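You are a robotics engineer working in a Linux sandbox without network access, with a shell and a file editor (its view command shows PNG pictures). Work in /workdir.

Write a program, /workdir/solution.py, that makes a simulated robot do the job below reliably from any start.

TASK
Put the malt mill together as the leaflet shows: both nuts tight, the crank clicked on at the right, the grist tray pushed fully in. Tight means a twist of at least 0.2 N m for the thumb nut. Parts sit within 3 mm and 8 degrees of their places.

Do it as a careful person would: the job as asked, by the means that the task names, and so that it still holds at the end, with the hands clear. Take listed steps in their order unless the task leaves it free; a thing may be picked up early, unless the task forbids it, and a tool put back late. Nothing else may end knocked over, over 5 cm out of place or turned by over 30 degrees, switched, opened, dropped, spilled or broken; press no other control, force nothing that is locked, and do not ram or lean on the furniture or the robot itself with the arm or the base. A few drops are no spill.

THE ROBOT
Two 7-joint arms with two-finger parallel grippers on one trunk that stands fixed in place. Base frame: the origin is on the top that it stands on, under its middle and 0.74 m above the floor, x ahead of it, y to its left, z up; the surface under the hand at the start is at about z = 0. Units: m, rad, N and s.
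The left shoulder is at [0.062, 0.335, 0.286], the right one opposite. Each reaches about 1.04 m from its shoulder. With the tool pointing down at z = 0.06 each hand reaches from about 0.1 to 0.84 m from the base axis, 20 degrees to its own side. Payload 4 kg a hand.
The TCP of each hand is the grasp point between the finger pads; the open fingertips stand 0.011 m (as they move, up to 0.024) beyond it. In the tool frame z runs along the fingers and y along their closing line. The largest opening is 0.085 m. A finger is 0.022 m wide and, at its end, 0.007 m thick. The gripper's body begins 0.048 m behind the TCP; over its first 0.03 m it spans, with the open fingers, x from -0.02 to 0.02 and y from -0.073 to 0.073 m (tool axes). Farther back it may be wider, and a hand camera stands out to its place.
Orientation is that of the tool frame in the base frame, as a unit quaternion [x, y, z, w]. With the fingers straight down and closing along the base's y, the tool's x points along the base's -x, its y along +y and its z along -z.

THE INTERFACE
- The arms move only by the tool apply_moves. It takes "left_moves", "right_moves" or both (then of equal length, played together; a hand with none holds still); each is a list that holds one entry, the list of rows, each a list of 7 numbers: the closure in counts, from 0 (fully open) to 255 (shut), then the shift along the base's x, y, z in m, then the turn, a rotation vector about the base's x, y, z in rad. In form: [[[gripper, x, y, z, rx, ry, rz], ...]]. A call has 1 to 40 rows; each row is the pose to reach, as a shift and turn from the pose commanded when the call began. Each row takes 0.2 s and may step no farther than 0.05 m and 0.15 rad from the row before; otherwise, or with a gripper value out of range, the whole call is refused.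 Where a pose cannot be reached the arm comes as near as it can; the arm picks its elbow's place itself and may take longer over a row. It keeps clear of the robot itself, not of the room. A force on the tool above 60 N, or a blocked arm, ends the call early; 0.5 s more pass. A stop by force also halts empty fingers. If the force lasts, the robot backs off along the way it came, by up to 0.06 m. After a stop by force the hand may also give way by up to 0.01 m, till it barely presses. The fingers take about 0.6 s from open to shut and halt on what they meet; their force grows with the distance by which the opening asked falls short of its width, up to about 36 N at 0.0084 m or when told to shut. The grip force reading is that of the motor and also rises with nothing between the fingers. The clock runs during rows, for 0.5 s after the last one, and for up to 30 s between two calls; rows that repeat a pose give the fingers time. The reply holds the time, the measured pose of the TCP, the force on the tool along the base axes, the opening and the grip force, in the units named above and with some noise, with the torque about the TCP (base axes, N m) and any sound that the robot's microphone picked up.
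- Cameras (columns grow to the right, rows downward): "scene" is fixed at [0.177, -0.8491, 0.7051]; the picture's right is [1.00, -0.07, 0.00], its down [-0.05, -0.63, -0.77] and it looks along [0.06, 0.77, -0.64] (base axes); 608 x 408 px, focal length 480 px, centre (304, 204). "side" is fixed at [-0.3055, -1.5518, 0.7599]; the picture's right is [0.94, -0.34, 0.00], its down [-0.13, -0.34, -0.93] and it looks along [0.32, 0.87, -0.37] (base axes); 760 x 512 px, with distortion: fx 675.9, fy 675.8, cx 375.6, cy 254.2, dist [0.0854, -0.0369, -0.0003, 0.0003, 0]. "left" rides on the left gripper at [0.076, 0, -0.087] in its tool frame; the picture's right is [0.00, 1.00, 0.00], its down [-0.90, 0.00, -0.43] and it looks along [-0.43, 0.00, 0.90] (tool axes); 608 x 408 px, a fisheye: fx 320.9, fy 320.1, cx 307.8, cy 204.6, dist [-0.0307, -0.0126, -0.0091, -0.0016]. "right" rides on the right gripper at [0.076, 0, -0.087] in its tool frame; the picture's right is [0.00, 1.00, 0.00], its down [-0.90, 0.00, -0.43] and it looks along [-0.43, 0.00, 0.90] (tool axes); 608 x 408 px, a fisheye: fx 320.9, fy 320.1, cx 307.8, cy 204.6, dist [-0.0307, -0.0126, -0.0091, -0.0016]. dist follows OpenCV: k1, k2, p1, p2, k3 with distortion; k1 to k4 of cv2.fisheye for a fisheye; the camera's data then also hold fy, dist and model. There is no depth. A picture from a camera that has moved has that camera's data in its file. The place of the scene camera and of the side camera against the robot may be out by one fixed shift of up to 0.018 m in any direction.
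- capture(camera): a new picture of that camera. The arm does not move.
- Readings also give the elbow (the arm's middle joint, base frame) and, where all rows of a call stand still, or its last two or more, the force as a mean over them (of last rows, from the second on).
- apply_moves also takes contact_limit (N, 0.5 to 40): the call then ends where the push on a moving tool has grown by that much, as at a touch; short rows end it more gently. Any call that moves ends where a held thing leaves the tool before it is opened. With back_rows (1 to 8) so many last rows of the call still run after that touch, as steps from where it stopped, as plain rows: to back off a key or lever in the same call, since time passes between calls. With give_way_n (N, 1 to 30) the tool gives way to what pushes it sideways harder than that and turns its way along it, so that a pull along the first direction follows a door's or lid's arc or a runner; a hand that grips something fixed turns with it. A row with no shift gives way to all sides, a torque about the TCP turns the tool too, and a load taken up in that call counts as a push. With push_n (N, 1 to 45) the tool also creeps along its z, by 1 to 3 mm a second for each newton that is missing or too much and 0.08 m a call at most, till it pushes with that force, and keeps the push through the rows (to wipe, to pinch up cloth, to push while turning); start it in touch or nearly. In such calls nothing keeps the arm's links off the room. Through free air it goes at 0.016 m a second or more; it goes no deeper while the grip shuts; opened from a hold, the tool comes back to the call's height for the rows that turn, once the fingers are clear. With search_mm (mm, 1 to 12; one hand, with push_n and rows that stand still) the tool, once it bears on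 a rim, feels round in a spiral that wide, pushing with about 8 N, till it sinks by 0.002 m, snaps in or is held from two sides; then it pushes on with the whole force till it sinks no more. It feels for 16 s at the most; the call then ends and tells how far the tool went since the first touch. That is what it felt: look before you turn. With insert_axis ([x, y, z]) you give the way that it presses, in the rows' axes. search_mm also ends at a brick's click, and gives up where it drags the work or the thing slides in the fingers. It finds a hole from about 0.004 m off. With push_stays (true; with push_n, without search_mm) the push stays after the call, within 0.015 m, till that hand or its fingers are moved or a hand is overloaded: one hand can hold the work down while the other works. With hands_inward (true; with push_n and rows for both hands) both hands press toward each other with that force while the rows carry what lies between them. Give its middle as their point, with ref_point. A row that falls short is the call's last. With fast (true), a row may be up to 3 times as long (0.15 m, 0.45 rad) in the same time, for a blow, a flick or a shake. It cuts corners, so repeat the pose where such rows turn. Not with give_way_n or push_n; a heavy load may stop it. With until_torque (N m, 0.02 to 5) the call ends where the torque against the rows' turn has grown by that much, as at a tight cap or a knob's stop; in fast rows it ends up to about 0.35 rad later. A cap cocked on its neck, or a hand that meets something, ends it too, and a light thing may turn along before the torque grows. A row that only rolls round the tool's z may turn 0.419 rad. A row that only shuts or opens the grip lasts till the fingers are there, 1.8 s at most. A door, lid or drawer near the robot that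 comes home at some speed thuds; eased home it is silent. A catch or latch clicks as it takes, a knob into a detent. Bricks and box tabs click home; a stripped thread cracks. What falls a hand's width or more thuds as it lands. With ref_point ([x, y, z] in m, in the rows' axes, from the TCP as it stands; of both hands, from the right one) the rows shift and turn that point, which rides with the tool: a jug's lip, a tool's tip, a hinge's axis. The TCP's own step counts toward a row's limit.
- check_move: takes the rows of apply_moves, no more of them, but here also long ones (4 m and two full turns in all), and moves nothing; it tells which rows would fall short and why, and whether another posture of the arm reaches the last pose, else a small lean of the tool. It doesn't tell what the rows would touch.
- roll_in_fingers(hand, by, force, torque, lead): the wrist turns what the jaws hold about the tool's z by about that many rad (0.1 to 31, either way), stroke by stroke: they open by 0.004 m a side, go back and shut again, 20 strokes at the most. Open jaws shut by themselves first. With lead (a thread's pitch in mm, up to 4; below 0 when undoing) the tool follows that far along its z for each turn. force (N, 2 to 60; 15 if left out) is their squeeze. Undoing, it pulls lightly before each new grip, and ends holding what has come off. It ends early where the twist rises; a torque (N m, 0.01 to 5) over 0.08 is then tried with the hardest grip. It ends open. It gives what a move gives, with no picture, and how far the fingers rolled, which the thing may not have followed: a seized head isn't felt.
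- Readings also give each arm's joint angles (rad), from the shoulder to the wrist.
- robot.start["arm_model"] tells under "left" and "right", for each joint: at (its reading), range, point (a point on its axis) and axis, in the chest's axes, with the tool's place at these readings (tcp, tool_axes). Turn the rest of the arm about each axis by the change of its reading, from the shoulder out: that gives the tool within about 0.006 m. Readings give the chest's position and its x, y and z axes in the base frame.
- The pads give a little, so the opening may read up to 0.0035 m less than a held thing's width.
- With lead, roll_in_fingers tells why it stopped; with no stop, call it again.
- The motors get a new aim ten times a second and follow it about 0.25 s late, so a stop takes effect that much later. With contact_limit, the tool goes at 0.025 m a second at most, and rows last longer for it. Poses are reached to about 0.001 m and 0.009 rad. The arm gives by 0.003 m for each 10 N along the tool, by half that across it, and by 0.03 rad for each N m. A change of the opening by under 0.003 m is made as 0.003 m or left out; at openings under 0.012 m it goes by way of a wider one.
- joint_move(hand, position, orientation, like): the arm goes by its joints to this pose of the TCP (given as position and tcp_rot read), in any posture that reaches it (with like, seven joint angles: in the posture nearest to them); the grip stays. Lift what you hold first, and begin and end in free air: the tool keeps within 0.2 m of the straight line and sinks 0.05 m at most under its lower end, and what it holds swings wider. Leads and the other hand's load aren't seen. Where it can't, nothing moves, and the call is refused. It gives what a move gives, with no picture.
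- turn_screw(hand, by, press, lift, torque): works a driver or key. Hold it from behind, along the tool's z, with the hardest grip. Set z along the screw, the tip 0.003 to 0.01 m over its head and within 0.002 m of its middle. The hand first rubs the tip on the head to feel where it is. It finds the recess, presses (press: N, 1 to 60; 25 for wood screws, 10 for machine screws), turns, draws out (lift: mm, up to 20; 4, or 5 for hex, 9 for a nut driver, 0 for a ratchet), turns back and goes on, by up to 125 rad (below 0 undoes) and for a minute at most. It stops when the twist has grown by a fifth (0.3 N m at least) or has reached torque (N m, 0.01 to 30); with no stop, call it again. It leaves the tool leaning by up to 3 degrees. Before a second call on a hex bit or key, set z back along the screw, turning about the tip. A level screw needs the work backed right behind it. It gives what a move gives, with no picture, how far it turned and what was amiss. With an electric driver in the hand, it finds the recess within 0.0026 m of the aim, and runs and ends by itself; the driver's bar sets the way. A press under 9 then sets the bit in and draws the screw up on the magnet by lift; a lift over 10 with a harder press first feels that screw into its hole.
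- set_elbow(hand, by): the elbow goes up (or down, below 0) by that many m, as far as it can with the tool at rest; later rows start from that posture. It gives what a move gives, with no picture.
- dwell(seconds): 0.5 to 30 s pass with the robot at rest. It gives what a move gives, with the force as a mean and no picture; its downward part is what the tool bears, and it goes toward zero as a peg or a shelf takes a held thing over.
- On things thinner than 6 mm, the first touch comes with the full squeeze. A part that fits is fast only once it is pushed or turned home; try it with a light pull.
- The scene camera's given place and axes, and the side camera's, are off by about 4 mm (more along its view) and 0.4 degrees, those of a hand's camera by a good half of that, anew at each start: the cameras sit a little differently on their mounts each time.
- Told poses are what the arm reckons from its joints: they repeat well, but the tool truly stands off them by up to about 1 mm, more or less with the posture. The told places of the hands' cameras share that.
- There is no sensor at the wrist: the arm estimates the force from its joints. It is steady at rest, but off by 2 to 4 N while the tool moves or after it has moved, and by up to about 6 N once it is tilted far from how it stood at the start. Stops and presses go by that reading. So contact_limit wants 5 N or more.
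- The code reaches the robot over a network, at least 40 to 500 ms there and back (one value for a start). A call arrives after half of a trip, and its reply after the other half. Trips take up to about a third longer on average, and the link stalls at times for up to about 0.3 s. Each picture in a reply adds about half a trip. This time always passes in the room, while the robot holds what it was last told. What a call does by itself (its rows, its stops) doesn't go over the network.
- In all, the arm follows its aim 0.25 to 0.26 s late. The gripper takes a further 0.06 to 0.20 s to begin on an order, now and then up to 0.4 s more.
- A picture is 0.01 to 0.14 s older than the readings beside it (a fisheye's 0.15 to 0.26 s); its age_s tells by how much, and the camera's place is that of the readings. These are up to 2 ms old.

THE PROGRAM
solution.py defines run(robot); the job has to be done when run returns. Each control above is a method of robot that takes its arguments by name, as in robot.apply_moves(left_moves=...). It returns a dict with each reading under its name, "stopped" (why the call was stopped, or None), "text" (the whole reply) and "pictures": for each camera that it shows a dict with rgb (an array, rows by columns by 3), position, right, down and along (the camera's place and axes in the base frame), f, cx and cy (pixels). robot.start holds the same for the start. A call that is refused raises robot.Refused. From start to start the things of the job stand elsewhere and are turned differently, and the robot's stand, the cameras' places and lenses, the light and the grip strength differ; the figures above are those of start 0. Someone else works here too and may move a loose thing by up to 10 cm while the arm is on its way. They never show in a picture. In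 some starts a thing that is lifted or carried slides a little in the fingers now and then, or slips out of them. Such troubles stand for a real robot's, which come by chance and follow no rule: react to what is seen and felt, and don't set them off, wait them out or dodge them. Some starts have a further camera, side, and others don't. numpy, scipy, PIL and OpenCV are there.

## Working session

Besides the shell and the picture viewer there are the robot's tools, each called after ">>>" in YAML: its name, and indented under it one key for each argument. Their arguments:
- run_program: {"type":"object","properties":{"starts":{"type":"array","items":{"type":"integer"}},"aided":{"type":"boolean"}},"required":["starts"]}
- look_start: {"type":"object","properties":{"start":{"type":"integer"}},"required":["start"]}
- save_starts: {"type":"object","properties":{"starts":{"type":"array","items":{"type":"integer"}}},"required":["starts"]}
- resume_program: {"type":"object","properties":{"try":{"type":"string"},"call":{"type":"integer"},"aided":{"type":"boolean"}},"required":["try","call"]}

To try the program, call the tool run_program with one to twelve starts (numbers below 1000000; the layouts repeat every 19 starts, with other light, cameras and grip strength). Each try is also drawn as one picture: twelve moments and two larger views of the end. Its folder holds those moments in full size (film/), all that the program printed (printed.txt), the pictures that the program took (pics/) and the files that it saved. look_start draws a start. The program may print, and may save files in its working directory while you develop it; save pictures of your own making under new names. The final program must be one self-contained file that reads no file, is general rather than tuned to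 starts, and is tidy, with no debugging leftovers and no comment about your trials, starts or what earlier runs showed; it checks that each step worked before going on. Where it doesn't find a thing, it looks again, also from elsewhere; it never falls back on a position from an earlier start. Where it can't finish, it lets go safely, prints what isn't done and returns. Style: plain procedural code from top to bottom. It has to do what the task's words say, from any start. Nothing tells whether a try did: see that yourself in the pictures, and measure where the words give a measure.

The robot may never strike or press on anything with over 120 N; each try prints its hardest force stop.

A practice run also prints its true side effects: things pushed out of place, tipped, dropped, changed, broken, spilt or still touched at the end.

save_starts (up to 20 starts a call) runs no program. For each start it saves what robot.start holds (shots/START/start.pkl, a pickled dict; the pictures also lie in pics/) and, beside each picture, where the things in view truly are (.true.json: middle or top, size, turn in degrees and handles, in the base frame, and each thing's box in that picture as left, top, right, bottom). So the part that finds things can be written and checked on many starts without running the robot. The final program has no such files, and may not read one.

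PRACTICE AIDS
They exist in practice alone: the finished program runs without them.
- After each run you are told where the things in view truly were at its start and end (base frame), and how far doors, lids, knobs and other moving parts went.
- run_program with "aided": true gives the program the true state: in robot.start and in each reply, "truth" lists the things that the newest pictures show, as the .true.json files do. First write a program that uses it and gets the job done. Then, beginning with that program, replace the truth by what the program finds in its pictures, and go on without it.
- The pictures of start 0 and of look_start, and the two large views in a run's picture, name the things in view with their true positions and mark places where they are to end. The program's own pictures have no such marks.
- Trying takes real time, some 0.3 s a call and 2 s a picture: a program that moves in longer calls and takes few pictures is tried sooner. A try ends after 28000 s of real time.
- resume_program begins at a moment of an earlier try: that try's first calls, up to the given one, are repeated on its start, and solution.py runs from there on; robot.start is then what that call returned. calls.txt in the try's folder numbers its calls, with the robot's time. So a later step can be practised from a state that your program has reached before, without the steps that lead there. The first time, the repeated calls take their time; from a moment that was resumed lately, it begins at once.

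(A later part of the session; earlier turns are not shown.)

```bash
cd /workdir; ls; wc -l src/*.py; cat solution.py | head -80; ls dev
```

```text
dev
pics
runs
shots
solution.py
src
src_v1
src_v2
src_v3
start0
  230 src/a_geo.py
  238 src/b_mot.py
  257 src/c_vis.py
  161 src/d_plan.py
  256 src/e_find.py
  326 src/f_job.py
 1468 total
exec(open('/workdir/dev/load.py').read())
def run(robot):
    V,S,C=pickle.load(open('/workdir/runs/029_start135/views.pkl','rb'))
    c=max([c for c in C if c['name']=='cap 1' and c['close']],key=lambda c:c['result'][0])
    begin(robot); things.update(V[c['close'][0]]['things']); things['cap 1']=c['result'][1]; state.update(load=None,busy=V[c['close'][-1]]['hand'])
    for name,d,mode in (('cap 1',np.array([-1.,0,0]),'force'),('plate',np.array([-0.7,-0.7,0]),'place')):
        pts=apply(things[name],shape(kind_of(name))['points']); top=pts[pts[:,2]>pts[:,2].max()-2*MM]
        p=top.mean(0)
        if name!='plate': p=p+0.7*(top[top[:,0].argmin()]-p)
        h=state['busy']; where(name.split()[0])
        for pitch,yaw in product((0,0.3,-0.3,0.6,-0.6,0.9,-0.9),np.arange(8)*PI/4):
            T=aim(p+[0,0,8*MM*np.sin(abs(pitch))],yaw,pitch)@flat(0,0,-fingertip(0)); up=raised(T,0.012)
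            if strain(h,T)<0.5 and hand_fits([T,up,backed(up,0.03),backed(up,0.07),flat(*d*0.05)@T],0,name): break
        else: print('none'); continue
        print(pitch,yaw); set_fingers(h,0); travel(h,backed(up,0.07)); move(h,up); print(push(h,T,-Z,0.005)); brief(h)
        T=tool(h)
        if mode=='force': move(h,flat(*d*0.05)@T,0.004,push_n=6,insert_axis=[0,0,-1])
        else: T=raised(T,-1.2*MM); move(h,T); move(h,flat(*d*0.05)@T,0.004)
        brief(h); move(h,backed(tool(h),0.07)); where(name.split()[0])
__pycache__
base.py
c2.py
c3.py
c4.py
c5.py
c6.py
c7.py
cal10.pkl
cal19.pkl
cal20.pkl
cal21.pkl
cal22.pkl
cal23.pkl
cal24.pkl
cal25.pkl
cal26.pkl
cal27.pkl
case.py
cases.py
crop.py
crops.py
d1.py
d2.py
digest.sh
drop.py
ed.py
f1.py
f2.py
g1.py
hook.py
k2.py
kin.py
lay.py
load.py
mont.py
mot.py
p1.py
p2.py
p3.py
p4.py
par_all.pkl
par_frame.pkl
pfit.py
pv.py
r1.py
s1.py
s2.py
s3.py
show.py
stage.pkl
t1.py
t10.py
t11.py
t12.py
t13.py
t14.py
t15.py
t16.py
t17.py
t2.py
t3.py
t4.py
t5.py
t6.py
t7.py
t8.py
t9.py
tri.py
vis.py
x1.py
x2.py
```

```bash
cd /workdir; cat src/a_geo.py src/b_mot.py
```

```text
"""Put the malt mill together in the order of its leaflet.

The hand cameras find each part by fitting its shape to the edges in their pictures. For every part a hand and a grasp
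are chosen that reach it and its seat without touching anything else. Each part is looked at before it is taken, in the
fingers, and on its seat. Shapes are written in mm; everything else is in m, rad and N.
"""
from functools import lru_cache
from heapq import heappop, heappush
from itertools import islice, product

import cv2
import numpy as np
from scipy.spatial import ConvexHull
from scipy.spatial.transform import Rotation

MM = 0.001
PI = np.pi
CELL = 0.0025
LAYER = 0.005
OPEN = 0.0853
SIDE = {"left": 1, "right": -1}
DOWN = np.diag([-1.0, 1.0, -1.0, 1.0])

state = {}      # the robot, its latest readings and what its fingers were told
things = {}     # name -> pose in the base frame; a name begins with the kind of its shape


class Stuck(Exception):
    """A step cannot be done as things stand."""


# ---------------------------------------------------------------- poses

def pose(at=(0, 0, 0), turn=(0, 0, 0)):
    T = np.eye(4)
    T[:3, :3] = Rotation.from_rotvec(turn).as_matrix()
    T[:3, 3] = at
    return T


def flat(x, y, z=0.0, yaw=0.0):
    return pose((x, y, z), (0, 0, yaw))


def aim(at, yaw=0.0, pitch=0.0, roll=0.0):
    """A tool pose. With no angles it points down and has its camera toward the robot; pitch points it ahead."""
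    return flat(*at, yaw) @ pose(turn=(0, -pitch, 0)) @ pose(turn=(roll, 0, 0)) @ DOWN


def raised(T, by):
    return flat(0, 0, by) @ T


def inv(T):
    back = np.eye(4)
    back[:3, :3] = T[:3, :3].T
    back[:3, 3] = -T[:3, :3].T @ T[:3, 3]
    return back


def apply(T, points):
    return np.asarray(points) @ T[:3, :3].T + T[:3, 3]


def turn_of(T):
    return Rotation.from_matrix(T[:3, :3]).as_rotvec()


def distance(A, B):
    return np.linalg.norm(A[:3, 3] - B[:3, 3])


def wrap(angle):
    return (angle + PI) % (2 * PI) - PI


# ---------------------------------------------------------------- shapes, as sets of convex solids

def box(x0, x1, y0, y1, z0, z1):
    return np.array(list(product((x0, x1), (y0, y1), (z0, z1)))) * MM


def circle(axis, u, v, w, radius, sides=12):
    a = np.arange(sides) * 2 * PI / sides
    points = np.stack([u + radius * np.cos(a), v + radius * np.sin(a), np.full(sides, w)], 1) * MM
    return points if axis == "z" else points[:, [0, 2, 1]]


def rod(axis, u, v, *profile, sides=24):
    """A turned solid along y or z; the profile lists (place on the axis, radius)."""
    return np.vstack([circle(axis, u, v, w, radius, sides) for w, radius in profile])


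def walls(low, high, thick):
    """Four walls from one rectangle (half x, half y, z) to another."""
    return [np.array([(s * (x - d), k * y, z) if along_y else (k * x, s * (y - d), z)
                      for (x, y, z), d, k in product((low, high), (0, thick), (1, -1))]) * MM
            for s, along_y in product((1, -1), (True, False))]


def with_mirror(solids):
    return solids + [solid * [1, -1, 1] for solid in solids]


def fingertip(width):
    """How far the fingertips stand beyond the TCP at this opening."""
    return np.sqrt(0.057 ** 2 - (width / 2 - 0.006) ** 2) - 0.0327


def fingers(width, x):
    """The fingers, their links and the palm in the tool frame; links and palm reach x mm from the closing plane."""
    h, t = width / MM / 2, fingertip(width) / MM
    finger = np.vstack([box(-8, 8, h, h + 7, t - 37, t), box(-11, 11, h, h + 7, t - 37, t - 3),
                        box(-11, 11, h, h + 13, t - 37, t - 7)])
    links = np.vstack([box(-x, x, h, h + 14, t - 45, t - 35), box(-x, x, h, h + 33, t - 50, t - 45),
                       box(-x, x, 10, 66 + h / 4, -90, -70)])
    return with_mirror([finger, links]) + [box(-x, x, -43, 43, -100, -44)]


WRIST = [rod("z", 0, 0, (-96, 47), (-360, 51), sides=12), box(-60, 0, -22, 22, -120, -78),
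         box(40, 104, -29, 29, -125, -78), box(0, 88, -49, 49, -170, -131)]

# kind -> (solids, rims of holes). The frame's origin lies on the table under the middle of the roller.
SHAPES = {
    "frame": ([box(-48, 57.5, -65.5, 65.5, 0, 4), box(46, 52, -31, 31, 4, 59)] + with_mirror([
        box(-38, 52, 31, 48.8, 4, 68), box(-38, 17.6, 31, 48.8, 68, 85.5), box(-38, -6.4, 31, 48.8, 85.5, 98),
        box(6.4, 17.6, 31, 48.8, 85.5, 98), box(17.6, 24.4, 36, 48.8, 68, 98), box(24.4, 52, 31, 48.8, 68, 98),
        rod("z", -21, 40, (98, 2.9), (126.3, 2.9), (127.5, 1.9), sides=16),
        rod("z", 21, 40, (98, 3), (118.2, 3), (122.2, 1.6), sides=16)]),
        with_mirror([circle("z", x, 58, 4.5, 3) for x in (-38, 48)])),
    "roller": ([rod("y", 0, 0, (-30, 15), (-28, 17), (28, 17), (30, 15)), rod("y", 0, 0, (-55.6, 6), (51, 6)),
                rod("y", 0, 0, (-73.4, 3.4), (-71.4, 4.9), (-55.6, 4.9))], []),
    "plate": ([box(-2.7, 2.7, -35.6, 35.6, 0, 29.5), box(-2.7, 2.7, -20, 20, 29.5, 55.6)], []),
    "cap": ([box(-30.9, 30.9, -8.9, 8.9, 0, 11.9)], [circle("z", x, 0, z, 3.4) for x in (-21, 21) for z in (0, 11.9)]),
    "nut": ([rod("z", 0, 0, (4, 12.5), (14, 12.5)), rod("z", 0, 0, (0, 7.7), (4, 7.7))],
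            [circle("z", 0, 0, z, 3.3) for z in (0, 14)]),
    "hopper": (walls((45, 61.9, 62), (45, 61.9, 83.9), 2) + walls((15, 30, 4.6), (45, 61.9, 62), 2)
               + with_mirror([box(-18, 18, 28, 48.5, 0, 4.6), box(-30, 30, 53, 60, 62, 64)])
               + [box(13, 18, -28, 28, 0, 4.6), box(-18, -13, -28, 28, 0, 4.6)],
               with_mirror([circle("z", 0, 40, 4.6, 3.3)])),
    "guard": ([box(35, 41, -58, 58, 0, 3), box(-41, -35, -58, 58, 0, 3), box(-35, 35, -12.3, 12.3, 0, 3),
               rod("z", 0, 0, (3, 7.9), (26.7, 7.9), (27.7, 6.9))]
              + with_mirror([box(-35, 35, y0, y1, 0, 3) for y0, y1 in ((21.7, 27.4), (36.8, 42.5), (52, 58))]), []),
    "crank": ([rod("y", 0, 0, (0, 10.9), (-21.8, 10.9)), box(0, 67.5, -13.5, -20.5, -8.5, 8.5),
               rod("y", 60, 0, (-20.5, 8.2), (-25.5, 10.7), (-57.5, 10.7), (-62.5, 7.7))], [circle("y", 0, 0, 0, 5)]),
    "tray": (walls((45, 29.2, 0), (45, 29.2, 40), 2.5) + [box(-45, 45, -29.2, 29.2, 0, 2.5),
                                                         box(-69.5, -45, -3.9, 3.9, 11, 34.5)], []),
    "cradle": ([box(-26, 26, -40, 40, 0, 4), box(-15, -12, -27, 27, 4, 10), box(12, 15, -27, 27, 4, 10)], []),
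    "rack": ([box(-14, 14, -43.5, 43.5, 0, 15)], [box(-3.5, 3.5, -36.5, 36.5, 15, 15)[[0, 2, 6, 4]]]),
    "leaflet": ([np.vstack([box(0, 193, -210, 210, 0, 0), box(162, 168, -210, 210, 257, 257)])], []),
    "wall": ([box(340, 500, -900, 900, 0, 600), box(270, 500, -900, 900, 290, 345)], []),
    "pipework": ([box(-160, 115, -800, -448, 0, 30), box(90, 340, -1000, -560, 0, 260)], []),
    "trunk": (with_mirror([rod("z", 62, 335, (0, 52), (240, 52), sides=12),
                           rod("z", 62, 335, (240, 75), (450, 75), sides=12)])
              + [rod("z", 0, 0, (0, 50), (150, 50), sides=12)], []),
}


def kind_of(name):
    return name.split()[0]


def build(solids, rims=(), step=0.003):
    """Points along the outer edges of a shape, each with its direction and its two faces, and the solids' planes."""
    hulls = [ConvexHull(solid) for solid in solids]
    planes = [np.unique(hull.equations.round(7), axis=0) for hull in hulls]
    edges = [(a, b, np.zeros(3), np.zeros(3)) for rim in rims for a, b in zip(rim, np.roll(rim, 1, 0))]
    for hull in hulls:
        normals = hull.equations[:, :3]
        edges += [(*hull.points[np.delete(hull.simplices[i], k)], normals[i], normals[j])
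                  for (i, k), j in np.ndenumerate(hull.neighbors) if i < j and normals[i] @ normals[j] < 0.9999]
    samples = []
    for a, b, one, other in edges:
        length = np.linalg.norm(b - a)
        count = max(1, round(length / step))
        samples += [(a + (b - a) * (i + 0.5) / count, (b - a) / length, one, other) for i in range(count)]
    points, along, one, other = np.array(samples).transpose(1, 0, 2)
    sharp = (one * other).sum(1) < 0.9
    u = np.cross(along, [0.31, 0.53, 0.79])
    u /= np.linalg.norm(u, axis=1, keepdims=True)
    a = np.arange(24)[:, None] * PI / 12
    around = points[:, None] + 0.2 * MM * (np.cos(a) * u[:, None] + np.sin(a) * np.cross(along, u)[:, None])
    buried = np.any([(around @ p[:, :3].T + p[:, 3] < 1e-6).all(2) for p in planes], 0).sum(1)
    keep = (buried < 22) & ((abs(buried - 12) > 1) | ~sharp | ~one.any(1))
    corners = np.vstack([*solids, *(solid.mean(0) for solid in solids)])
    return {"points": points[keep], "along": along[keep], "one": one[keep], "other": other[keep], "sharp": sharp[keep],
            "planes": planes, "skin": np.vstack([corners, points[keep]]), "low": corners.min(0), "high": corners.max(0),
            "radius": np.linalg.norm(corners, axis=1).max()}


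@lru_cache(None)
def shape(kind):
    return build(*SHAPES[kind], step={"wall": 0.012, "pipework": 0.02, "trunk": 0.02, "leaflet": 0.008}.get(kind, 0.003))


@lru_cache(None)
def hand_shape(width_mm):
    return build(fingers(width_mm * MM, 23) + WRIST, step=0.008)


@lru_cache(None)
def finger_shape(width_mm):
    return build(fingers(width_mm * MM, 12), step=0.05)


def bounds(name, T):
    """The lowest and the highest x, y and z of a thing at this pose."""
    points = apply(T, shape(kind_of(name))["skin"])
    return np.array([points.min(0), points.max(0)])


def gaps(points, body, T, far):
    """About how far each point is from a shape at this pose, up to far; below 0 where it lies in it."""
    points, apart = apply(inv(T), points), np.full(len(points), float(far))
    near = ((points > body["low"] - far) & (points < body["high"] + far)).all(1)
    if near.any():
        apart[near] = np.min([(points[near] @ p[:, :3].T + p[:, 3]).max(1) for p in body["planes"]], 0).clip(None, far)
    return apart


def gap(one, A, other, B, far):
    """About how far two shapes at these poses are apart, up to far; below 0 where they overlap."""
    if distance(A, B) > one["radius"] + other["radius"] + far:
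        return far
    return min(gaps(apply(A, one["skin"]), other, B, far).min(), gaps(apply(B, other["skin"]), one, A, far).min())


def clearance(body, T, but=(), far=0.03):
    """The gap from a shape at this pose to the nearest thing, up to far."""
    return min(gap(body, T, shape(kind_of(name)), at, far) for name, at in things.items() if name not in but)


# ---------------------------------------------------------------- moving


def call(control, **arguments):
    reply = getattr(state["robot"], control)(**arguments)
    state["readings"].update(reply)
    return reply


def reading(hand, name):
    return state["readings"][f"{hand}_{name}"]


def tool(hand):
    return pose(reading(hand, "position"), Rotation.from_quat(reading(hand, "tcp_rot")).as_rotvec())


def shoulder(hand):
    return np.array([0.062, 0.335 * SIDE[hand], 0.286])


def wrist(hand, T):
    """The wrist's centre as seen from the shoulder."""
    return T[:3, 3] - 0.31 * T[:3, 2] - shoulder(hand)


def heading(T):
    """The tool's turn about the vertical, apart from its lean."""
    return np.arctan2(-T[1, 0] - T[0, 1], T[1, 1] - T[0, 0])


def twist_of(hand, T, near=0.0):
    """The last joint's twist for a tool pose: of those that are whole turns apart, the one nearest to near."""
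    x, y, _ = wrist(hand, T)
    return near + wrap(PI - SIDE[hand] * (heading(T) - np.arctan2(y, x)) - near)


def polar(hand, T, near=0.0):
    """A tool pose as the wrist's bearing, radius and height, the last joint's twist, and the tool's lean."""
    x, y, z = wrist(hand, T)
    lean = turn_of(T @ DOWN @ flat(0, 0, 0, -heading(T)))
    return np.array([np.arctan2(y, x), np.hypot(x, y), z, twist_of(hand, T, near), *lean[:2]])


def from_polar(hand, bearing, radius, z, twist, lean_x, lean_y):
    T = pose(turn=(lean_x, lean_y, 0)) @ aim((0, 0, 0), bearing + SIDE[hand] * (PI - twist))
    T[:3, 3] = shoulder(hand) + [radius * np.cos(bearing), radius * np.sin(bearing), z] + 0.31 * T[:3, 2]
    return T


def in_reach(hand, T):
    return 0.25 < np.linalg.norm(wrist(hand, T)) < 0.722


def strain(hand, T):
    """0 for an easy pose, more toward the ends of the arm's reach and of its twist, infinite beyond them."""
    twist, stretch = abs(twist_of(hand, T)), np.linalg.norm(wrist(hand, T))
    if not in_reach(hand, T) or twist > 2.95:
        return np.inf
    return max(0, twist - 2.5) + 8 * max(0, 0.31 - stretch, stretch - 0.66)


def fractions(steps):
    """Shares of a way that takes so many full steps, beginning and ending gently."""
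    if steps <= 1:
        return np.ones(1)
    speeds = np.r_[0.35, 0.7, np.ones(max(0, int(np.ceil(steps - 2.1)))), 0.7, 0.35]
    return np.cumsum(speeds) / speeds.sum()


def line(A, B, step=0.035):
    shift, turn = B[:3, 3] - A[:3, 3], turn_of(B @ inv(A))
    shares = fractions(max(np.linalg.norm(shift) / step, np.linalg.norm(turn) / 0.13))
    return [pose(A[:3, 3] + shift * f, turn_of(pose(turn=turn * f) @ A)) for f in shares]


def arc(hand, A, B, twist):
    """A swing about the shoulder, which keeps the last joint inside its range."""
    a, b = polar(hand, A, twist), polar(hand, B)
    coarse = [from_polar(hand, *(a + (b - a) * f)) for f in np.linspace(0, 1, 11)]
    steps = 10 * max(max(distance(P, Q) / 0.033, np.linalg.norm(turn_of(Q @ inv(P))) / 0.135)
                     for P, Q in zip(coarse, coarse[1:]))
    return [from_polar(hand, *(a + (b - a) * f)) for f in fractions(steps)]


def rows_for(hand, poses):
    A = tool(hand)
    return [[state["closure"][hand], *(T[:3, 3] - A[:3, 3]).tolist(), *turn_of(T @ inv(A)).tolist()] for T in poses]


def play(hand, poses, **options):
    """Lead the tool through the poses; returns why it was stopped, or None."""
    while poses:
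        rows = rows_for(hand, poses[:40])
        count = next((i for i, row in enumerate(rows) if np.linalg.norm(row[4:]) > 2.9), len(rows))
        stopped = call("apply_moves", **{f"{hand}_moves": [rows[:count]]}, **options)["stopped"]
        poses = poses[count:]
        if stopped or (poses and distance(tool(hand), poses[0]) > 0.049):
            return stopped or "the arm fell short"
    return None


def move(hand, T, step=0.035, **options):
    return play(hand, line(tool(hand), T, step) + [T], **options)


def settle(hand, T):
    """Go to a pose nearby, and make up for what the arm falls short."""
    for _ in range(3):
        move(hand, T, 0.02)
        if distance(tool(hand), T) < 0.4 * MM and np.linalg.norm(turn_of(T @ inv(tool(hand)))) < 0.006:
            return


def closure_for(width):
    return float(np.clip(255 * (1 - width / OPEN), 0, 255))


def set_fingers(hand, width):
    if closure_for(width) != state["closure"][hand]:
        state["closure"][hand] = closure_for(width)
        play(hand, [tool(hand)])


def room(hand, T, load):
    """How far the hand at this pose, and its load (name, tool pose in its frame) if it has one, are from all things."""
    if not in_reach(hand, T):
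        return -1.0
    but = load[:1] if load else ()
    own = clearance(hand_shape(round(reading(hand, "width") / 0.01) * 10), T, but)
    return min(own, clearance(shape(kind_of(load[0])), T @ inv(load[1]), but)) if load else own


def route(hand, A, B, load=None, twist=0.0):
    """Poses that swing from A to B and rise over whatever stands in the way, a load staying low; or None."""
    def bottom(T):
        return bounds(load[0], T @ inv(load[1]))[0, 2] if load else T[2, 3] - 0.02

    @lru_cache(None)
    def stop(i, level):
        T = raised(across[i], level * 0.02 - bottom(across[i]))
        free = room(hand, T, load) if level >= lowest and T[2, 3] < 0.47 else -1
        if free < (0.004 if 0 < i < last else -0.002) and not (i == 0 and begin < level < begin + 6):
            return T, np.inf
        return T, 1 + 0.15 * level * bool(load) + 600 * max(0, 0.022 - free)

    across = [A] + arc(hand, A, raised(B, bottom(A) - bottom(B)), twist)
    last, lowest = len(across) - 1, 2 if load else 5
    begin, end = (max(lowest, round(bottom(T) / 0.02)) for T in (A, B))
    ways, reached = [(0, 0, begin, [])], set()
    while ways:
        cost, i, level, before = heappop(ways)
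        if (i, level) == (last, end):
            return line(A, stop(0, begin)[0]) + [stop(*at)[0] for at in before] + line(stop(last, end)[0], B)
        if (i, level) not in reached:
            reached.add((i, level))
            for ahead, up in ((1, 0), (1, 1), (1, -1), (0, 1), (0, -1)):
                at = i + ahead, level + up
                if at[0] <= last and stop(*at)[1] < np.inf:
                    heappush(ways, (cost + stop(*at)[1] - ahead + 0.1 * abs(up), *at, before + [at]))
    return None


def feasible(hand, poses):
    """Whether the arm, as it stands now, can follow these poses."""
    rows = np.array(rows_for(hand, poses[::-max(3, int(np.ceil(len(poses) / 39)))][::-1]))
    for before, row in zip(rows, rows[1:]):
        angle = np.linalg.norm(row[4:]) + 1e-9
        row[4:] = min((row[4:] * (1 + k * 2 * PI / angle) for k in (-1, 0, 1)),
                      key=lambda turn: np.linalg.norm(turn - before[4:]))
    try:
        return "every row is in reach" in state["robot"].check_move(**{f"{hand}_moves": [rows.tolist()]})["text"]
    except state["robot"].Refused:
        return False


def twist_now(hand):
    """The last joint's twist, with that of the forearm counted in."""
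    joints = reading(hand, "joint angles")
    return joints[6] + wrap(2 * joints[4]) / 2 * abs(np.cos(joints[5]))


def check_hold(hand):
    """Make sure that the fingers still hold their load, and note where it is."""
    load = state["load"]
    things[load["name"]] = tool(hand) @ inv(load["tool"])
    if reading(hand, "width") < load["width"] / 2:
        state["load"] = None
        raise Stuck("it slipped out of the fingers")


def travel(hand, T):
    """Go to a pose over everything that stands in the way."""
    load = state["load"] and (state["load"]["name"], state["load"]["tool"])
    poses = route(hand, tool(hand), T, load, twist_now(hand))
    if poses is None:
        raise Stuck(f"the {hand} hand has no clear way")
    stopped = play(hand, poses + [T])
    if load:
        check_hold(hand)
    if stopped:
        raise Stuck(f"the {hand} hand was stopped on its way ({stopped})")


def by_joints(hand, T):
    """Go to a pose high above the table by the joints, into the posture with the elbow up; returns whether it could."""
    bearing, _, _, twist = polar(hand, T)[:4]
    try:
        return not call("joint_move", hand=hand, position=T[:3, 3].tolist(),
                        orientation=Rotation.from_matrix(T[:3, :3]).as_quat().tolist(),
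                        like=[-SIDE[hand] * bearing, 0.1, 0.0, 1.55, 0.0, 1.5, twist])["stopped"]
    except state["robot"].Refused:
        return False


def parked(hand, lean=0.0):
    bearing = 0.95 * SIDE[hand]
    return from_polar(hand, bearing, 0.33, 0.40, 0.5, lean * np.sin(bearing), -lean * np.cos(bearing))


def park(hand):
    """Take the hand out to its own side. A wrist that has turned over is set right with the tool pointing outward."""
    if distance(tool(hand), parked(hand)) > 0.01:
        travel(hand, parked(hand))
        for lean in (0, 0.6, 1.1):
            move(hand, parked(hand, lean))
            if by_joints(hand, parked(hand, lean)):
                break
        move(hand, parked(hand))


def use(hand):
    """Make room for this hand to work."""
    if state["busy"] != hand:
        park("left" if hand == "right" else "right")
        state["busy"] = hand
```

```bash
cd /workdir; cat src/c_vis.py src/d_plan.py
```

```text
# ---------------------------------------------------------------- seeing

def look(hand):
    """A new picture of a hand's camera, with the hand as it stands."""
    view = dict(state["robot"].capture(camera=hand)["pictures"][hand])
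    axes = Rotation.from_matrix(np.stack([view["right"], view["down"], view["along"]], 1))
    view.update(hand=hand, told=pose(view["position"], axes.as_rotvec()), tool=tool(hand),
                width=round(reading(hand, "width") / MM))
    view["image"] = cv2.GaussianBlur(view["rgb"].astype(np.float32), (0, 0), 0.6)
    view["fresh"] = np.ones(view["rgb"].shape[:2], np.float32)
    return view


def camera(view):
    return view["told"] @ state["mount"][view["hand"]]


def project(view, points):
    """Pixels of points in the frame of a fisheye camera."""
    radius = np.hypot(points[..., 0], points[..., 1]) + 1e-12
    angle = np.minimum(np.arctan2(radius, points[..., 2]), 1.3)
    scale = angle * np.polyval([*view["dist"][3::-1], 1.0], angle ** 2) / radius
    return np.stack([view["cx"] + view["f"] * scale * points[..., 0],
                     view["cy"] + view["fy"] * scale * points[..., 1]], -1)


def pixels_of(view, points):
    return project(view, apply(inv(camera(view)), points))


def sample(image, pixels, how=cv2.INTER_LINEAR):
    return cv2.remap(image, pixels.astype(np.float32), None, how, borderMode=cv2.BORDER_REPLICATE)


def in_picture(view, pixels):
    height, width = view["rgb"].shape[:2]
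    return (((pixels > 4) & (pixels < [width - 5, height - 5])).all(-1)
            & (np.hypot(pixels[..., 0] - view["cx"], pixels[..., 1] - view["cy"]) < 312))


def hidden(points, eye, planes):
    """Which points have one of these solids between them and the eye."""
    behind = np.zeros(len(points), bool)
    for p in planes:
        height, slope = points @ p[:, :3].T + p[:, 3] + 0.15 * MM, (eye - points) @ p[:, :3].T
        crossing = -height / np.where(abs(slope) < 1e-12, 1e-12, slope)
        behind |= np.where(slope < 0, crossing, 0).max(1).clip(0) < np.where(slope >= 0, crossing, 1).min(1).clip(None, 1)
    return behind


def outline(body, eye):
    """The edge points that a shape shows to an eye at this place in its frame."""
    sight = eye - body["points"]
    grazing = ((sight * body["one"]).sum(1) > 0) != ((sight * body["other"]).sum(1) > 0)
    index = np.flatnonzero(body["sharp"] | grazing)
    return index[~hidden(body["points"][index], eye, body["planes"])]


def in_sight(view, name, points):
    """Which of these points the view shows, with neither the fingers nor a thing other than the named one before them."""
    eye = camera(view)
    seen = in_picture(view, pixels_of(view, points))
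    rays = points - eye[:3, 3]
    rays /= np.linalg.norm(rays, axis=1, keepdims=True)
    others = [(shape(kind_of(other)), T) for other, T in things.items() if other not in (name, "wall")]
    for body, T in others + [(finger_shape(view["width"]), view["tool"])]:
        middle = apply(T, (body["low"] + body["high"]) / 2) - eye[:3, 3]
        near = seen & (middle @ middle - (rays @ middle) ** 2 < ((body["high"] - body["low"]) ** 2).sum() / 4)
        if near.any():
            seen[near] = ~hidden(apply(inv(T), points[near]), (inv(T) @ eye)[:3, 3], body["planes"])
    return seen


def visible(view, name, T):
    """The edge points of a thing at this pose that the view should show."""
    body = shape(kind_of(name))
    index = outline(body, (inv(T) @ camera(view))[:3, 3])
    return index[in_sight(view, name, apply(T, body["points"][index]))]


def nearest_edges(view, points, along, reach, slack):
    """For points on lines in the camera's frame: the picture's edge within reach pixels, its normal and its weight.

    With slack, all points together are first slid by up to that many pixels to where they meet the most edges."""
    pixels = project(view, points)
    tangent = project(view, points + 1e-4 * along) - pixels
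    tangent /= np.linalg.norm(tangent, axis=1, keepdims=True) + 1e-12
    normal = tangent[:, ::-1] * [1, -1]
    offsets = np.arange(-reach - slack - 1, reach + slack + 1.01, 0.5)
    across = pixels[:, None] + offsets[:, None] * normal[:, None]
    profile = sum(sample(view["image"], across + aside * tangent[:, None], cv2.INTER_CUBIC) for aside in (-2, 0, 2)) / 3
    slope = np.linalg.norm(profile[:, 2:] - profile[:, :-2], axis=2)
    before, here, after, offsets = slope[:, :-2], slope[:, 1:-1], slope[:, 2:], offsets[2:-2]
    weight = ((here >= before) & (here > after) & (here > 2.5)) * here / (here + 10) * sample(view["fresh"], across[:, 2:-2])
    each, middle = np.arange(len(points)), np.zeros(len(points))
    if slack:
        slides = np.array([d for d in product(range(-slack, slack + 1), repeat=2) if np.hypot(*d) <= slack])
        smeared = cv2.GaussianBlur(weight ** 2, (13, 1), 2.0)
        met = smeared[each, (2 * (slides @ normal.T - offsets[0])).round().astype(int)].sum(1)
        middle = normal @ slides[(met * (1 - 0.2 * (slides ** 2).sum(1) / slack ** 2)).argmax()]
    off = offsets - middle[:, None]
    weight *= abs(off) <= reach
    best = (weight * np.exp(-0.5 * (off / (0.6 * reach)) ** 2)).argmax(1)
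    before, here, after, weight = (a[each, best] for a in (before, here, after, weight))
    shift = offsets[best] + 0.25 * (before - after) / np.minimum(before - 2 * here + after, -1e-6)
    return pixels + np.where(weight > 0, shift, 0)[:, None] * normal, normal, weight


def adjust(name, views, placed, spread, slack):
    """Tune unknowns, each about spread from 0, till the thing's edges lie on those of the views.

    placed(x, i) gives its pose for view i. Returns x and how well the edges are backed by the pictures (0 to 1)."""
    body, spread = shape(kind_of(name)), np.array(spread)
    x = np.zeros(len(spread))
    for count, reach in enumerate((6, 5, 4, 3, 2)):
        if count in (0, 2):
            seen = [visible(view, name, placed(x, i)) for i, view in enumerate(views)]
        if sum(map(len, seen)) < 12:
            return x, 0.0
        misses, slopes, weights = [], [], []
        for i, (view, index) in enumerate(zip(views, seen)):
            if len(index):
                to_camera = [inv(camera(view)) @ placed(x + dx, i) for dx in np.eye(len(x) + 1, len(x), -1) * 1e-5]
                points = np.array([apply(T, body["points"][index]) for T in to_camera])
                found, normal, weight = nearest_edges(view, points[0], body["along"][index] @ to_camera[0][:3, :3].T,
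                                                      reach, 0 if count else slack)
                miss = ((project(view, points) - found) * normal).sum(-1)
                misses.append(miss[0])
                slopes.append((miss[1:] - miss[0]).T / 1e-5)
                weights.append(weight)
        miss, slope, weight = map(np.concatenate, (misses, slopes, weights))
        trust = weight
        for _ in range(6):
            step = -np.linalg.solve(slope.T @ (slope * trust[:, None]) + np.diag(spread ** -2),
                                    slope.T @ (trust * miss) + x / spread ** 2)
            trust = weight / (1 + ((miss + slope @ step) / (0.25 * reach)) ** 2)
        x = x + step
    return x, float(np.mean(weight * np.exp(-0.5 * ((miss + slope @ step) / 0.7) ** 2)))


def fit(name, views, T, spread, slack=0, axes=None):
    """The pose near T that fits the views best, and its backing.

    spread tells how far it may shift (m) along and turn (rad) about the given axes, else the base's through T."""
    axes = pose(T[:3, 3]) if axes is None else axes
    free = np.flatnonzero(spread)

    def placed(x, _=0):
        change = np.zeros(6)
        change[free] = x
        return axes @ pose(change[:3], change[3:]) @ inv(axes) @ T

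    x, backing = adjust(name, views, placed, np.array(spread)[free], slack)
    return placed(x), backing


def calibrate(hand, views):
    """Work out from views of the frame how the camera sits on this hand, and where the frame is."""
    def mill(x):
        return things["frame"] @ flat(*x[6:10])

    def placed(x, i):
        told = views[i]["told"]
        eye = pose(x[10 + 3 * i:13 + 3 * i]) @ told @ state["mount"][hand] @ pose(x[:3], x[3:6])
        return camera(views[i]) @ inv(eye) @ mill(x)

    spread = [3 * MM] * 3 + [0.005] * 3 + [5 * MM, 5 * MM, 0.1 * MM, 0.02] + [0.05 * MM] * 3 * len(views)
    x, backing = adjust("frame", views, placed, spread, 28)
    state["mount"][hand] = state["mount"][hand] @ pose(x[:3], x[3:6])
    things["frame"] = mill(x)
    return backing


def note_changes(view, before):
    """Mark as fresh only those pixels of a view that differ from an earlier one from the same place."""
    table = apply(flat(*camera(view)[:2, 3]), list(product((-0.2, 0, 0.2), (-0.2, 0, 0.2), [0])))
    warp = cv2.findHomography(pixels_of(before, table), pixels_of(view, table))[0]
    now, then = (np.log(cv2.GaussianBlur(v["image"], (0, 0), 1.0) + 25) for v in (view, before))
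    then = cv2.warpPerspective(then, warp, now.shape[1::-1], borderMode=cv2.BORDER_REPLICATE)
    then += np.median(now - then, (0, 1))
    change = np.maximum(now - cv2.dilate(then, None), cv2.erode(then, None) - now).max(2)
    view["fresh"] = cv2.dilate(np.clip((change - 0.04) / 0.08, 0, 1), None, iterations=2)


def note_known(views, but=None):
    """Mark as fresh only those pixels of the views that do not lie on the edge of a known thing, but for the named one."""
    for view in views:
        view["fresh"][:] = 1
        for name in set(things) - {but}:
            body, index = shape(kind_of(name)), visible(view, name, things[name])
            ends = body["points"][index, None] + np.array([[-2 * MM], [2 * MM]]) * body["along"][index, None]
            cv2.polylines(view["fresh"], pixels_of(view, apply(things[name], ends)).round().astype(np.int32), False, 0, 3)


def edge_map(name, views, xs, ys, z):
    """The fresh edges that the views agree on in the plane at this height, as six terms to be weighed by terms_for."""
    grid = np.stack([*np.meshgrid(xs, ys, indexing="ij"), np.full((len(xs), len(ys)), z)], -1)
    total, count = 0, 0.4
    for view in views:
        sight, pixels = camera(view)[:3, 3] - grid, pixels_of(view, grid)
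        slant = (sight[..., :1] - 1j * sight[..., 1:2]) / np.maximum(sight[..., 2:], 0.05)
        blur = np.clip(0.4 * CELL * view["f"] / max(sight[0, 0, 2], 0.1), 0.5, 3)
        image = np.log(sample(cv2.GaussianBlur(view["image"], (0, 0), blur), pixels) + 25)
        seen = in_sight(view, name, grid[::2, ::2].reshape(-1, 3)).reshape(grid[::2, ::2].shape[:2])
        seen = cv2.erode(np.kron(seen, np.ones((2, 2), np.float32)), None)[:len(xs), :len(ys), None]
        edges = ((cv2.Sobel(image, -1, 1, 0) - 1j * cv2.Sobel(image, -1, 0, 1)) ** 2).mean(2, keepdims=True)
        edges *= seen * sample(view["fresh"], pixels)[..., None] / (abs(edges) + 0.02)
        total, count = total + edges * np.dstack([np.ones_like(slant), slant, slant ** 2]), count + seen
    return cv2.GaussianBlur((total / count).astype(np.complex64).view(np.float32), (0, 0), 0.6)


def terms_for(direction):
    """The weights that turn an edge map into the strength of the edges along this direction."""
    level, up = (direction[0] + 1j * direction[1]) / np.linalg.norm(direction), direction[2] / np.linalg.norm(direction)
    return np.complex64([level ** 2, -2 * up * level, up ** 2]).view(np.float32)


def candidates(name, lying, views, area, yaws, count, lift=0.0):
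    """Scored poses in the area (x from, to, y from, to) at which the thing matches the views' edges best.

    Each pose in lying is turned by the yaws and raised by up to lift, and gives that count of them."""
    @lru_cache(None)
    def strength(*direction):
        return (100 * space @ terms_for(direction)).clip(-100, 100).astype(np.int16).ravel()

    body, marks, lengths, found = shape(kind_of(name)), [], [], []
    for rest in lying:
        index = outline(body, apply(inv(rest), (0, 0, 2.0)))
        level = 1 - (body["along"][index] @ rest[2, :3]) ** 2
        index = index[np.argsort(-level * np.random.default_rng(0).uniform(0.3, 1, len(index)))[:100]]
        marks.append((apply(rest, body["points"][index]) / [CELL, CELL, LAYER], body["along"][index] @ rest[:3, :3].T))
        lengths.append(level.sum())
    every, lifts = np.vstack([points for points, _ in marks]), round(lift / LAYER) + 1
    rim = int(np.hypot(every[:, 0], every[:, 1]).max()) + 2
    xs, ys = (np.arange(low - rim * CELL, high + rim * CELL, CELL) for low, high in (area[:2], area[2:]))
    layers = {int(layer) + up for layer in set(every[:, 2].round()) for up in range(lifts)}
    space = np.zeros((max(layers) + 2, len(xs), len(ys), 6), np.float32)
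    for layer in layers:
        space[layer] = edge_map(name, views, xs, ys, layer * LAYER)
    for rest, (points, along), length in zip(lying, marks, lengths):
        scores = np.zeros((len(yaws), lifts * len(xs) * len(ys)), np.int16)
        for score, yaw in zip(scores, yaws):
            turn = flat(0, 0, 0, yaw)
            starts = (apply(turn, points).round().astype(int) + [rim, rim, 0]) @ [len(ys), 1, len(xs) * len(ys)]
            directions = (3 * apply(turn, along)).round()
            for start, direction in zip(starts, directions * np.sign(directions @ [1, 10, 100])[:, None]):
                score += strength(*direction)[start:start + len(score)]
        scores = scores.reshape(-1, lifts, len(xs), len(ys))[..., :-2 * rim, :-2 * rim]
        best = scores.max(0)
        for _ in range(count):
            up, i, j = np.unravel_index(best.argmax(), best.shape)
            T = flat(xs[i + rim], ys[j + rim], up * LAYER, yaws[scores[:, up, i, j].argmax()]) @ rest
            found.append((best[up, i, j] / 100 / (along[:, :2] ** 2).sum() * np.sqrt(length / max(lengths)), T))
            best[:, max(0, i - 5):i + 6, max(0, j - 5):j + 6] = -100
    return found


# ---------------------------------------------------------------- choosing a hand and a grasp

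X, Y, Z = np.eye(3)

# kind -> where the fingers may close on it: point, direction, width, room to spare as they come, how far their tips
# reach beyond the point (all in mm), and how much less that hold is liked
PINCHES = {
    "roller": [((0, y, 0), (np.cos(a), 0, np.sin(a)), 34, 20, 9, abs(a) + abs(y) / 40) for y in (0, 20, -20) for a in (0, 0.4, -0.4)]
              + [((0, y, 0), X, 12, 20, 6, 2) for y in (42, -43)],
    "plate": [((0, 0, 50), Y, 40, 18, 8, 0), ((0, 0, 45), Y, 40, 18, 8, 0.1), ((0, 0, 18), Y, 71.2, 13, 8, 0.3)]
             + [((0, y, z), X, 5.4, 20, 6, 0.8) for y, z in ((0, 48), (28, 20), (-28, 20))],
    "cap": [((0, 0, 9), X, 62, 14, 6.8, 0)] + [((x, 0, 9), Y, 18, 18, 6.8, 1 + abs(x) / 50) for x in (0, 20, -20)]
           + [((x, 0, 6), Z, 12, 18, 5, 1.5) for x in (0, 20, -20)],
    "nut": [((0, 0, 9), (np.cos(a), np.sin(a), 0), 25, 18, 6.5, 0) for a in np.arange(6) * PI / 6],
    "hopper": [((x, 0, 76), X, 2, 20, 10, 0) for x in (44, -44)]
              + [((x, y, 77), Y, 2, 20, 9, 0.3 + abs(x) / 100) for x in (0, 22, -22) for y in (61, -61)]
              + [((x, y, 2.3), Z, 4.6, 12, 6, 1.2) for x in (10, -10) for y in (42, -42)]
              + [((0, y, 2.3), X, 36, 18, 5, 1) for y in (40, -40)],
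    "guard": [((0, 0, 20), (np.cos(a), np.sin(a), 0), 16, 22, 9, 0) for a in np.arange(6) * PI / 6]
             + [((x, y, 1.5), Z, 3, 16, 5, 1.5) for x, y in ((37, 0), (-37, 0), (0, 55), (0, -55))],
    "crank": [((60, -42, 0), (np.cos(a), 0, np.sin(a)), 21.4, 18, 5.5, abs(a)) for a in (0, 0.2, -0.2)]
             + [((36, -17, 0), Y, 7, 18, 5, 1.5), ((0, -11, 0), Y, 21.8, 18, 5, 2)],
    "tray": [((-58, 0, 25), Y, 8, 20, 11, 0), ((0, 0, 30), Y, 58.4, 18, 12, 0.3), ((44, 0, 32), X, 2.5, 20, 10, 0.5),
             ((-36, 0, 20), Z, 40, 18, 8, 1.5)],
}

# kind -> the turns after which it lies still on the table, besides upright
FALLEN = {"plate": [Y * PI / 2, X * PI / 2, X * PI], "cap": [X * PI / 2], "nut": [Y * PI / 2, X * PI],
          "hopper": [Y * 1.16, X * 1.36, X * PI], "guard": [Y * 2.53, X * 2.69], "crank": [X * PI],
          "tray": [X * PI / 2, -X * PI / 2, Y * PI / 2, X * PI]}


def on_table(name, turn):
    """A part after this turn, set on the table with its middle over the origin."""
    low, high = bounds(name, pose(turn=turn))
    return pose((*-(low + high)[:2] / 2, -low[2]), turn)


def rests(name):
    """The poses in which a part lies on the table, the upright one first."""
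    return [on_table(name, turn) for turn in [0 * Z] + FALLEN.get(kind_of(name), [])]


def righted(name, T):
    """Of the poses that look the same as this one, the most upright."""
    same = {"roller": [pose(turn=Y * a) for a in np.arange(48) * PI / 24], "cap": [pose((0, 0, 11.9 * MM), PI * X)]}
    return max([T] + [T @ turn for turn in same.get(kind_of(name), [])], key=lambda at: at[2, 2])


@lru_cache(None)
def grasps(kind):
    """The ways to hold a part, in its own frame: each pinch from all round, also less deep and with less gape."""
    ways = []
    for (at, across, width, spare, beyond, cost), sign in product(PINCHES[kind], (1, -1)):
        y = sign * np.array(across, float)
        x = np.cross(Z, y) if abs(y[2]) < 0.9 else X
        T = pose(np.array(at) * MM)
        T[:3, :3] = np.stack([x, y, np.cross(x, y)], 1) / [np.linalg.norm(x), 1, np.linalg.norm(x)]
        ways += [{"tool": T @ pose(turn=Y * angle) @ flat(0, 0, (beyond - less) * MM - fingertip(width * MM)),
                  "width": width * MM, "open": round(width + gape), "cost": cost + less / 10 + (gape < spare)}
                 for angle, less, gape in product(np.arange(32) * PI / 16, (0, 4), (spare, 7))]
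    return ways


def off_table(way, T):
    """The grasp of a part at this pose, raised till the fingertips clear the table; None if that would spoil it."""
    tips = apply(T @ way["tool"], hand_shape(round(way["width"] / MM))["skin"])
    by = max(0.0, 1.5 * MM - tips[:, 2].min())
    return {**way, "tool": inv(T) @ raised(T @ way["tool"], by), "cost": way["cost"] + 20 * by} if by < 0.012 else None


def backed(T, by):
    return T @ flat(0, 0, -by)


def hand_fits(poses, width_mm, name):
    """Whether the hand, opened that wide, is clear of the table and of all things but the named one at these poses."""
    body = hand_shape(width_mm)
    return all(apply(T, body["skin"])[:, 2].min() > 0.8 * MM and clearance(body, T, [name], 0.01) > 0.8 * MM for T in poses)


def plans(name, T, goals):
    """Hands, grasps and goals (of these pairs of pose and cost) for a part at T that leave room, the easiest first."""
    def upright(way, row):
        return row[:3] @ way["tool"][:3, 2] < -0.5

    @lru_cache(None)
    def over_table(i, *row):
        hand = apply(ways[i]["tool"], hand_shape(round(ways[i]["width"] / MM) + 4)["skin"])
        return upright(ways[i], np.array(row)) and (hand @ row[:3]).min() + row[3] > 0.8 * MM

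    @lru_cache(None)
    def comes_in(i):
        poses, width = [backed(T @ ways[i]["tool"], by) for by in (0, 0.02, 0.05, 0.09)], ways[i]["open"]
        return (all(gap(hand_shape(width), at, shape(kind_of(name)), T, 0.01) > 0.8 * MM for at in poses)
                and hand_fits(poses, width, name))

    ways, options = list(filter(None, (off_table(way, T) for way in grasps(kind_of(name)) if upright(way, T[2])))), []
    rows = [tuple(goal[2].round(5)) for goal, _ in goals]
    for (i, way), hand in product(enumerate(ways), SIDE):
        take = T @ way["tool"]
        cost = way["cost"] + strain(hand, take) + strain(hand, backed(take, 0.09)) + 0.05 * (hand != state["busy"])
        for (goal, extra), row in zip(goals, rows):
            if cost < np.inf and over_table(i, *row):
                put = goal @ way["tool"]
                lean = np.arccos(min(1, -max(take[2, 2], put[2, 2])))
                options.append((cost + extra + lean + strain(hand, put), i, hand, goal))
    options.sort(key=lambda option: option[0])
    for _, i, hand, goal in islice((option for option in options if option[0] < np.inf and comes_in(option[1])), 3000):
        put = goal @ ways[i]["tool"]
        if hand_fits([backed(put, by) for by in (0, 0.02, 0.06)], round(ways[i]["width"] / MM) + 4, name):
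            yield hand, ways[i], goal


def choose(name, goals, off, onward=None):
    """The easiest hand, grasp and goal for taking a part to a goal by way of this shift off it, or None.

    With onward goals, only a goal will do from which the part could be taken on to one of those."""
    refused, leads_on = [], {}
    for hand, way, goal in plans(name, things[name], goals):
        take, put = things[name] @ way["tool"], goal @ way["tool"]
        ends = np.array([take, put])[:, :3, :3]
        if len(refused) > 60:
            break
        if any(hand == other and abs(ends - those)[both].max() < 0.15 for other, those, both in refused):
            continue
        if id(goal) not in leads_on:
            leads_on[id(goal)] = onward is None or any(plans(name, goal, onward))
        if not leads_on[id(goal)]:
            continue
        use(hand)
        hover, above = backed(take, 0.09), flat(*off) @ put
        there = arc(hand, tool(hand), hover, twist_now(hand)) + line(hover, take)
        if not (feasible(hand, there) and route(hand, tool(hand), hover, twist=twist_now(hand))):
            refused.append((hand, ends, [0]))
        elif not (feasible(hand, there + arc(hand, take, above, twist_of(hand, take)) + line(above, put))
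                  and route(hand, raised(take, 0.03), above, (name, way["tool"]), twist_of(hand, take))
                  and route(hand, backed(put, 0.07), parked(hand), twist=twist_of(hand, put))):
            refused.append((hand, ends, [0, 1]))
        else:
            return hand, way, goal
    return None


def free_spots(name):
    """Poses on the free table, each with its cost, where a part may be put or left to tip over for a better grasp."""
    places = [flat(x, y) for x, y in product(np.arange(0.16, 0.5, 0.03), np.arange(-0.36, 0.37, 0.03))]
    away = [distance(T, things[name]) for T in places]
    costs = [abs(T[1, 3]) + abs(T[0, 3] - 0.28) - 10 * clearance(shape("nut"), T, [name], 0.11) + way / 2 + (way < 0.05)
             for T, way in zip(places, away)]
    best = []
    for i in np.argsort(costs):
        if len(best) < 4 and all(distance(places[i], places[j]) > 0.1 for j in best):
            best.append(i)
    lying = [(rest, 2 * np.linalg.norm(turn_of(rest))) for rest in rests(name)]
    lying += [(raised(rest, 8 * MM), cost + 1.5) for rest, cost in lying[:2]] + [(on_table(name, 0.7 * Y), 4)]
    spots = [(places[i] @ flat(0, 0, 0, yaw) @ rest, costs[i] + abs(yaw) / 10 + cost)
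             for i, yaw, (rest, cost) in product(best, np.arange(-4, 4) * PI / 4, lying)]
    return [(T, cost) for T, cost in spots if clearance(shape(kind_of(name)), T, [name]) > 0.01]
```

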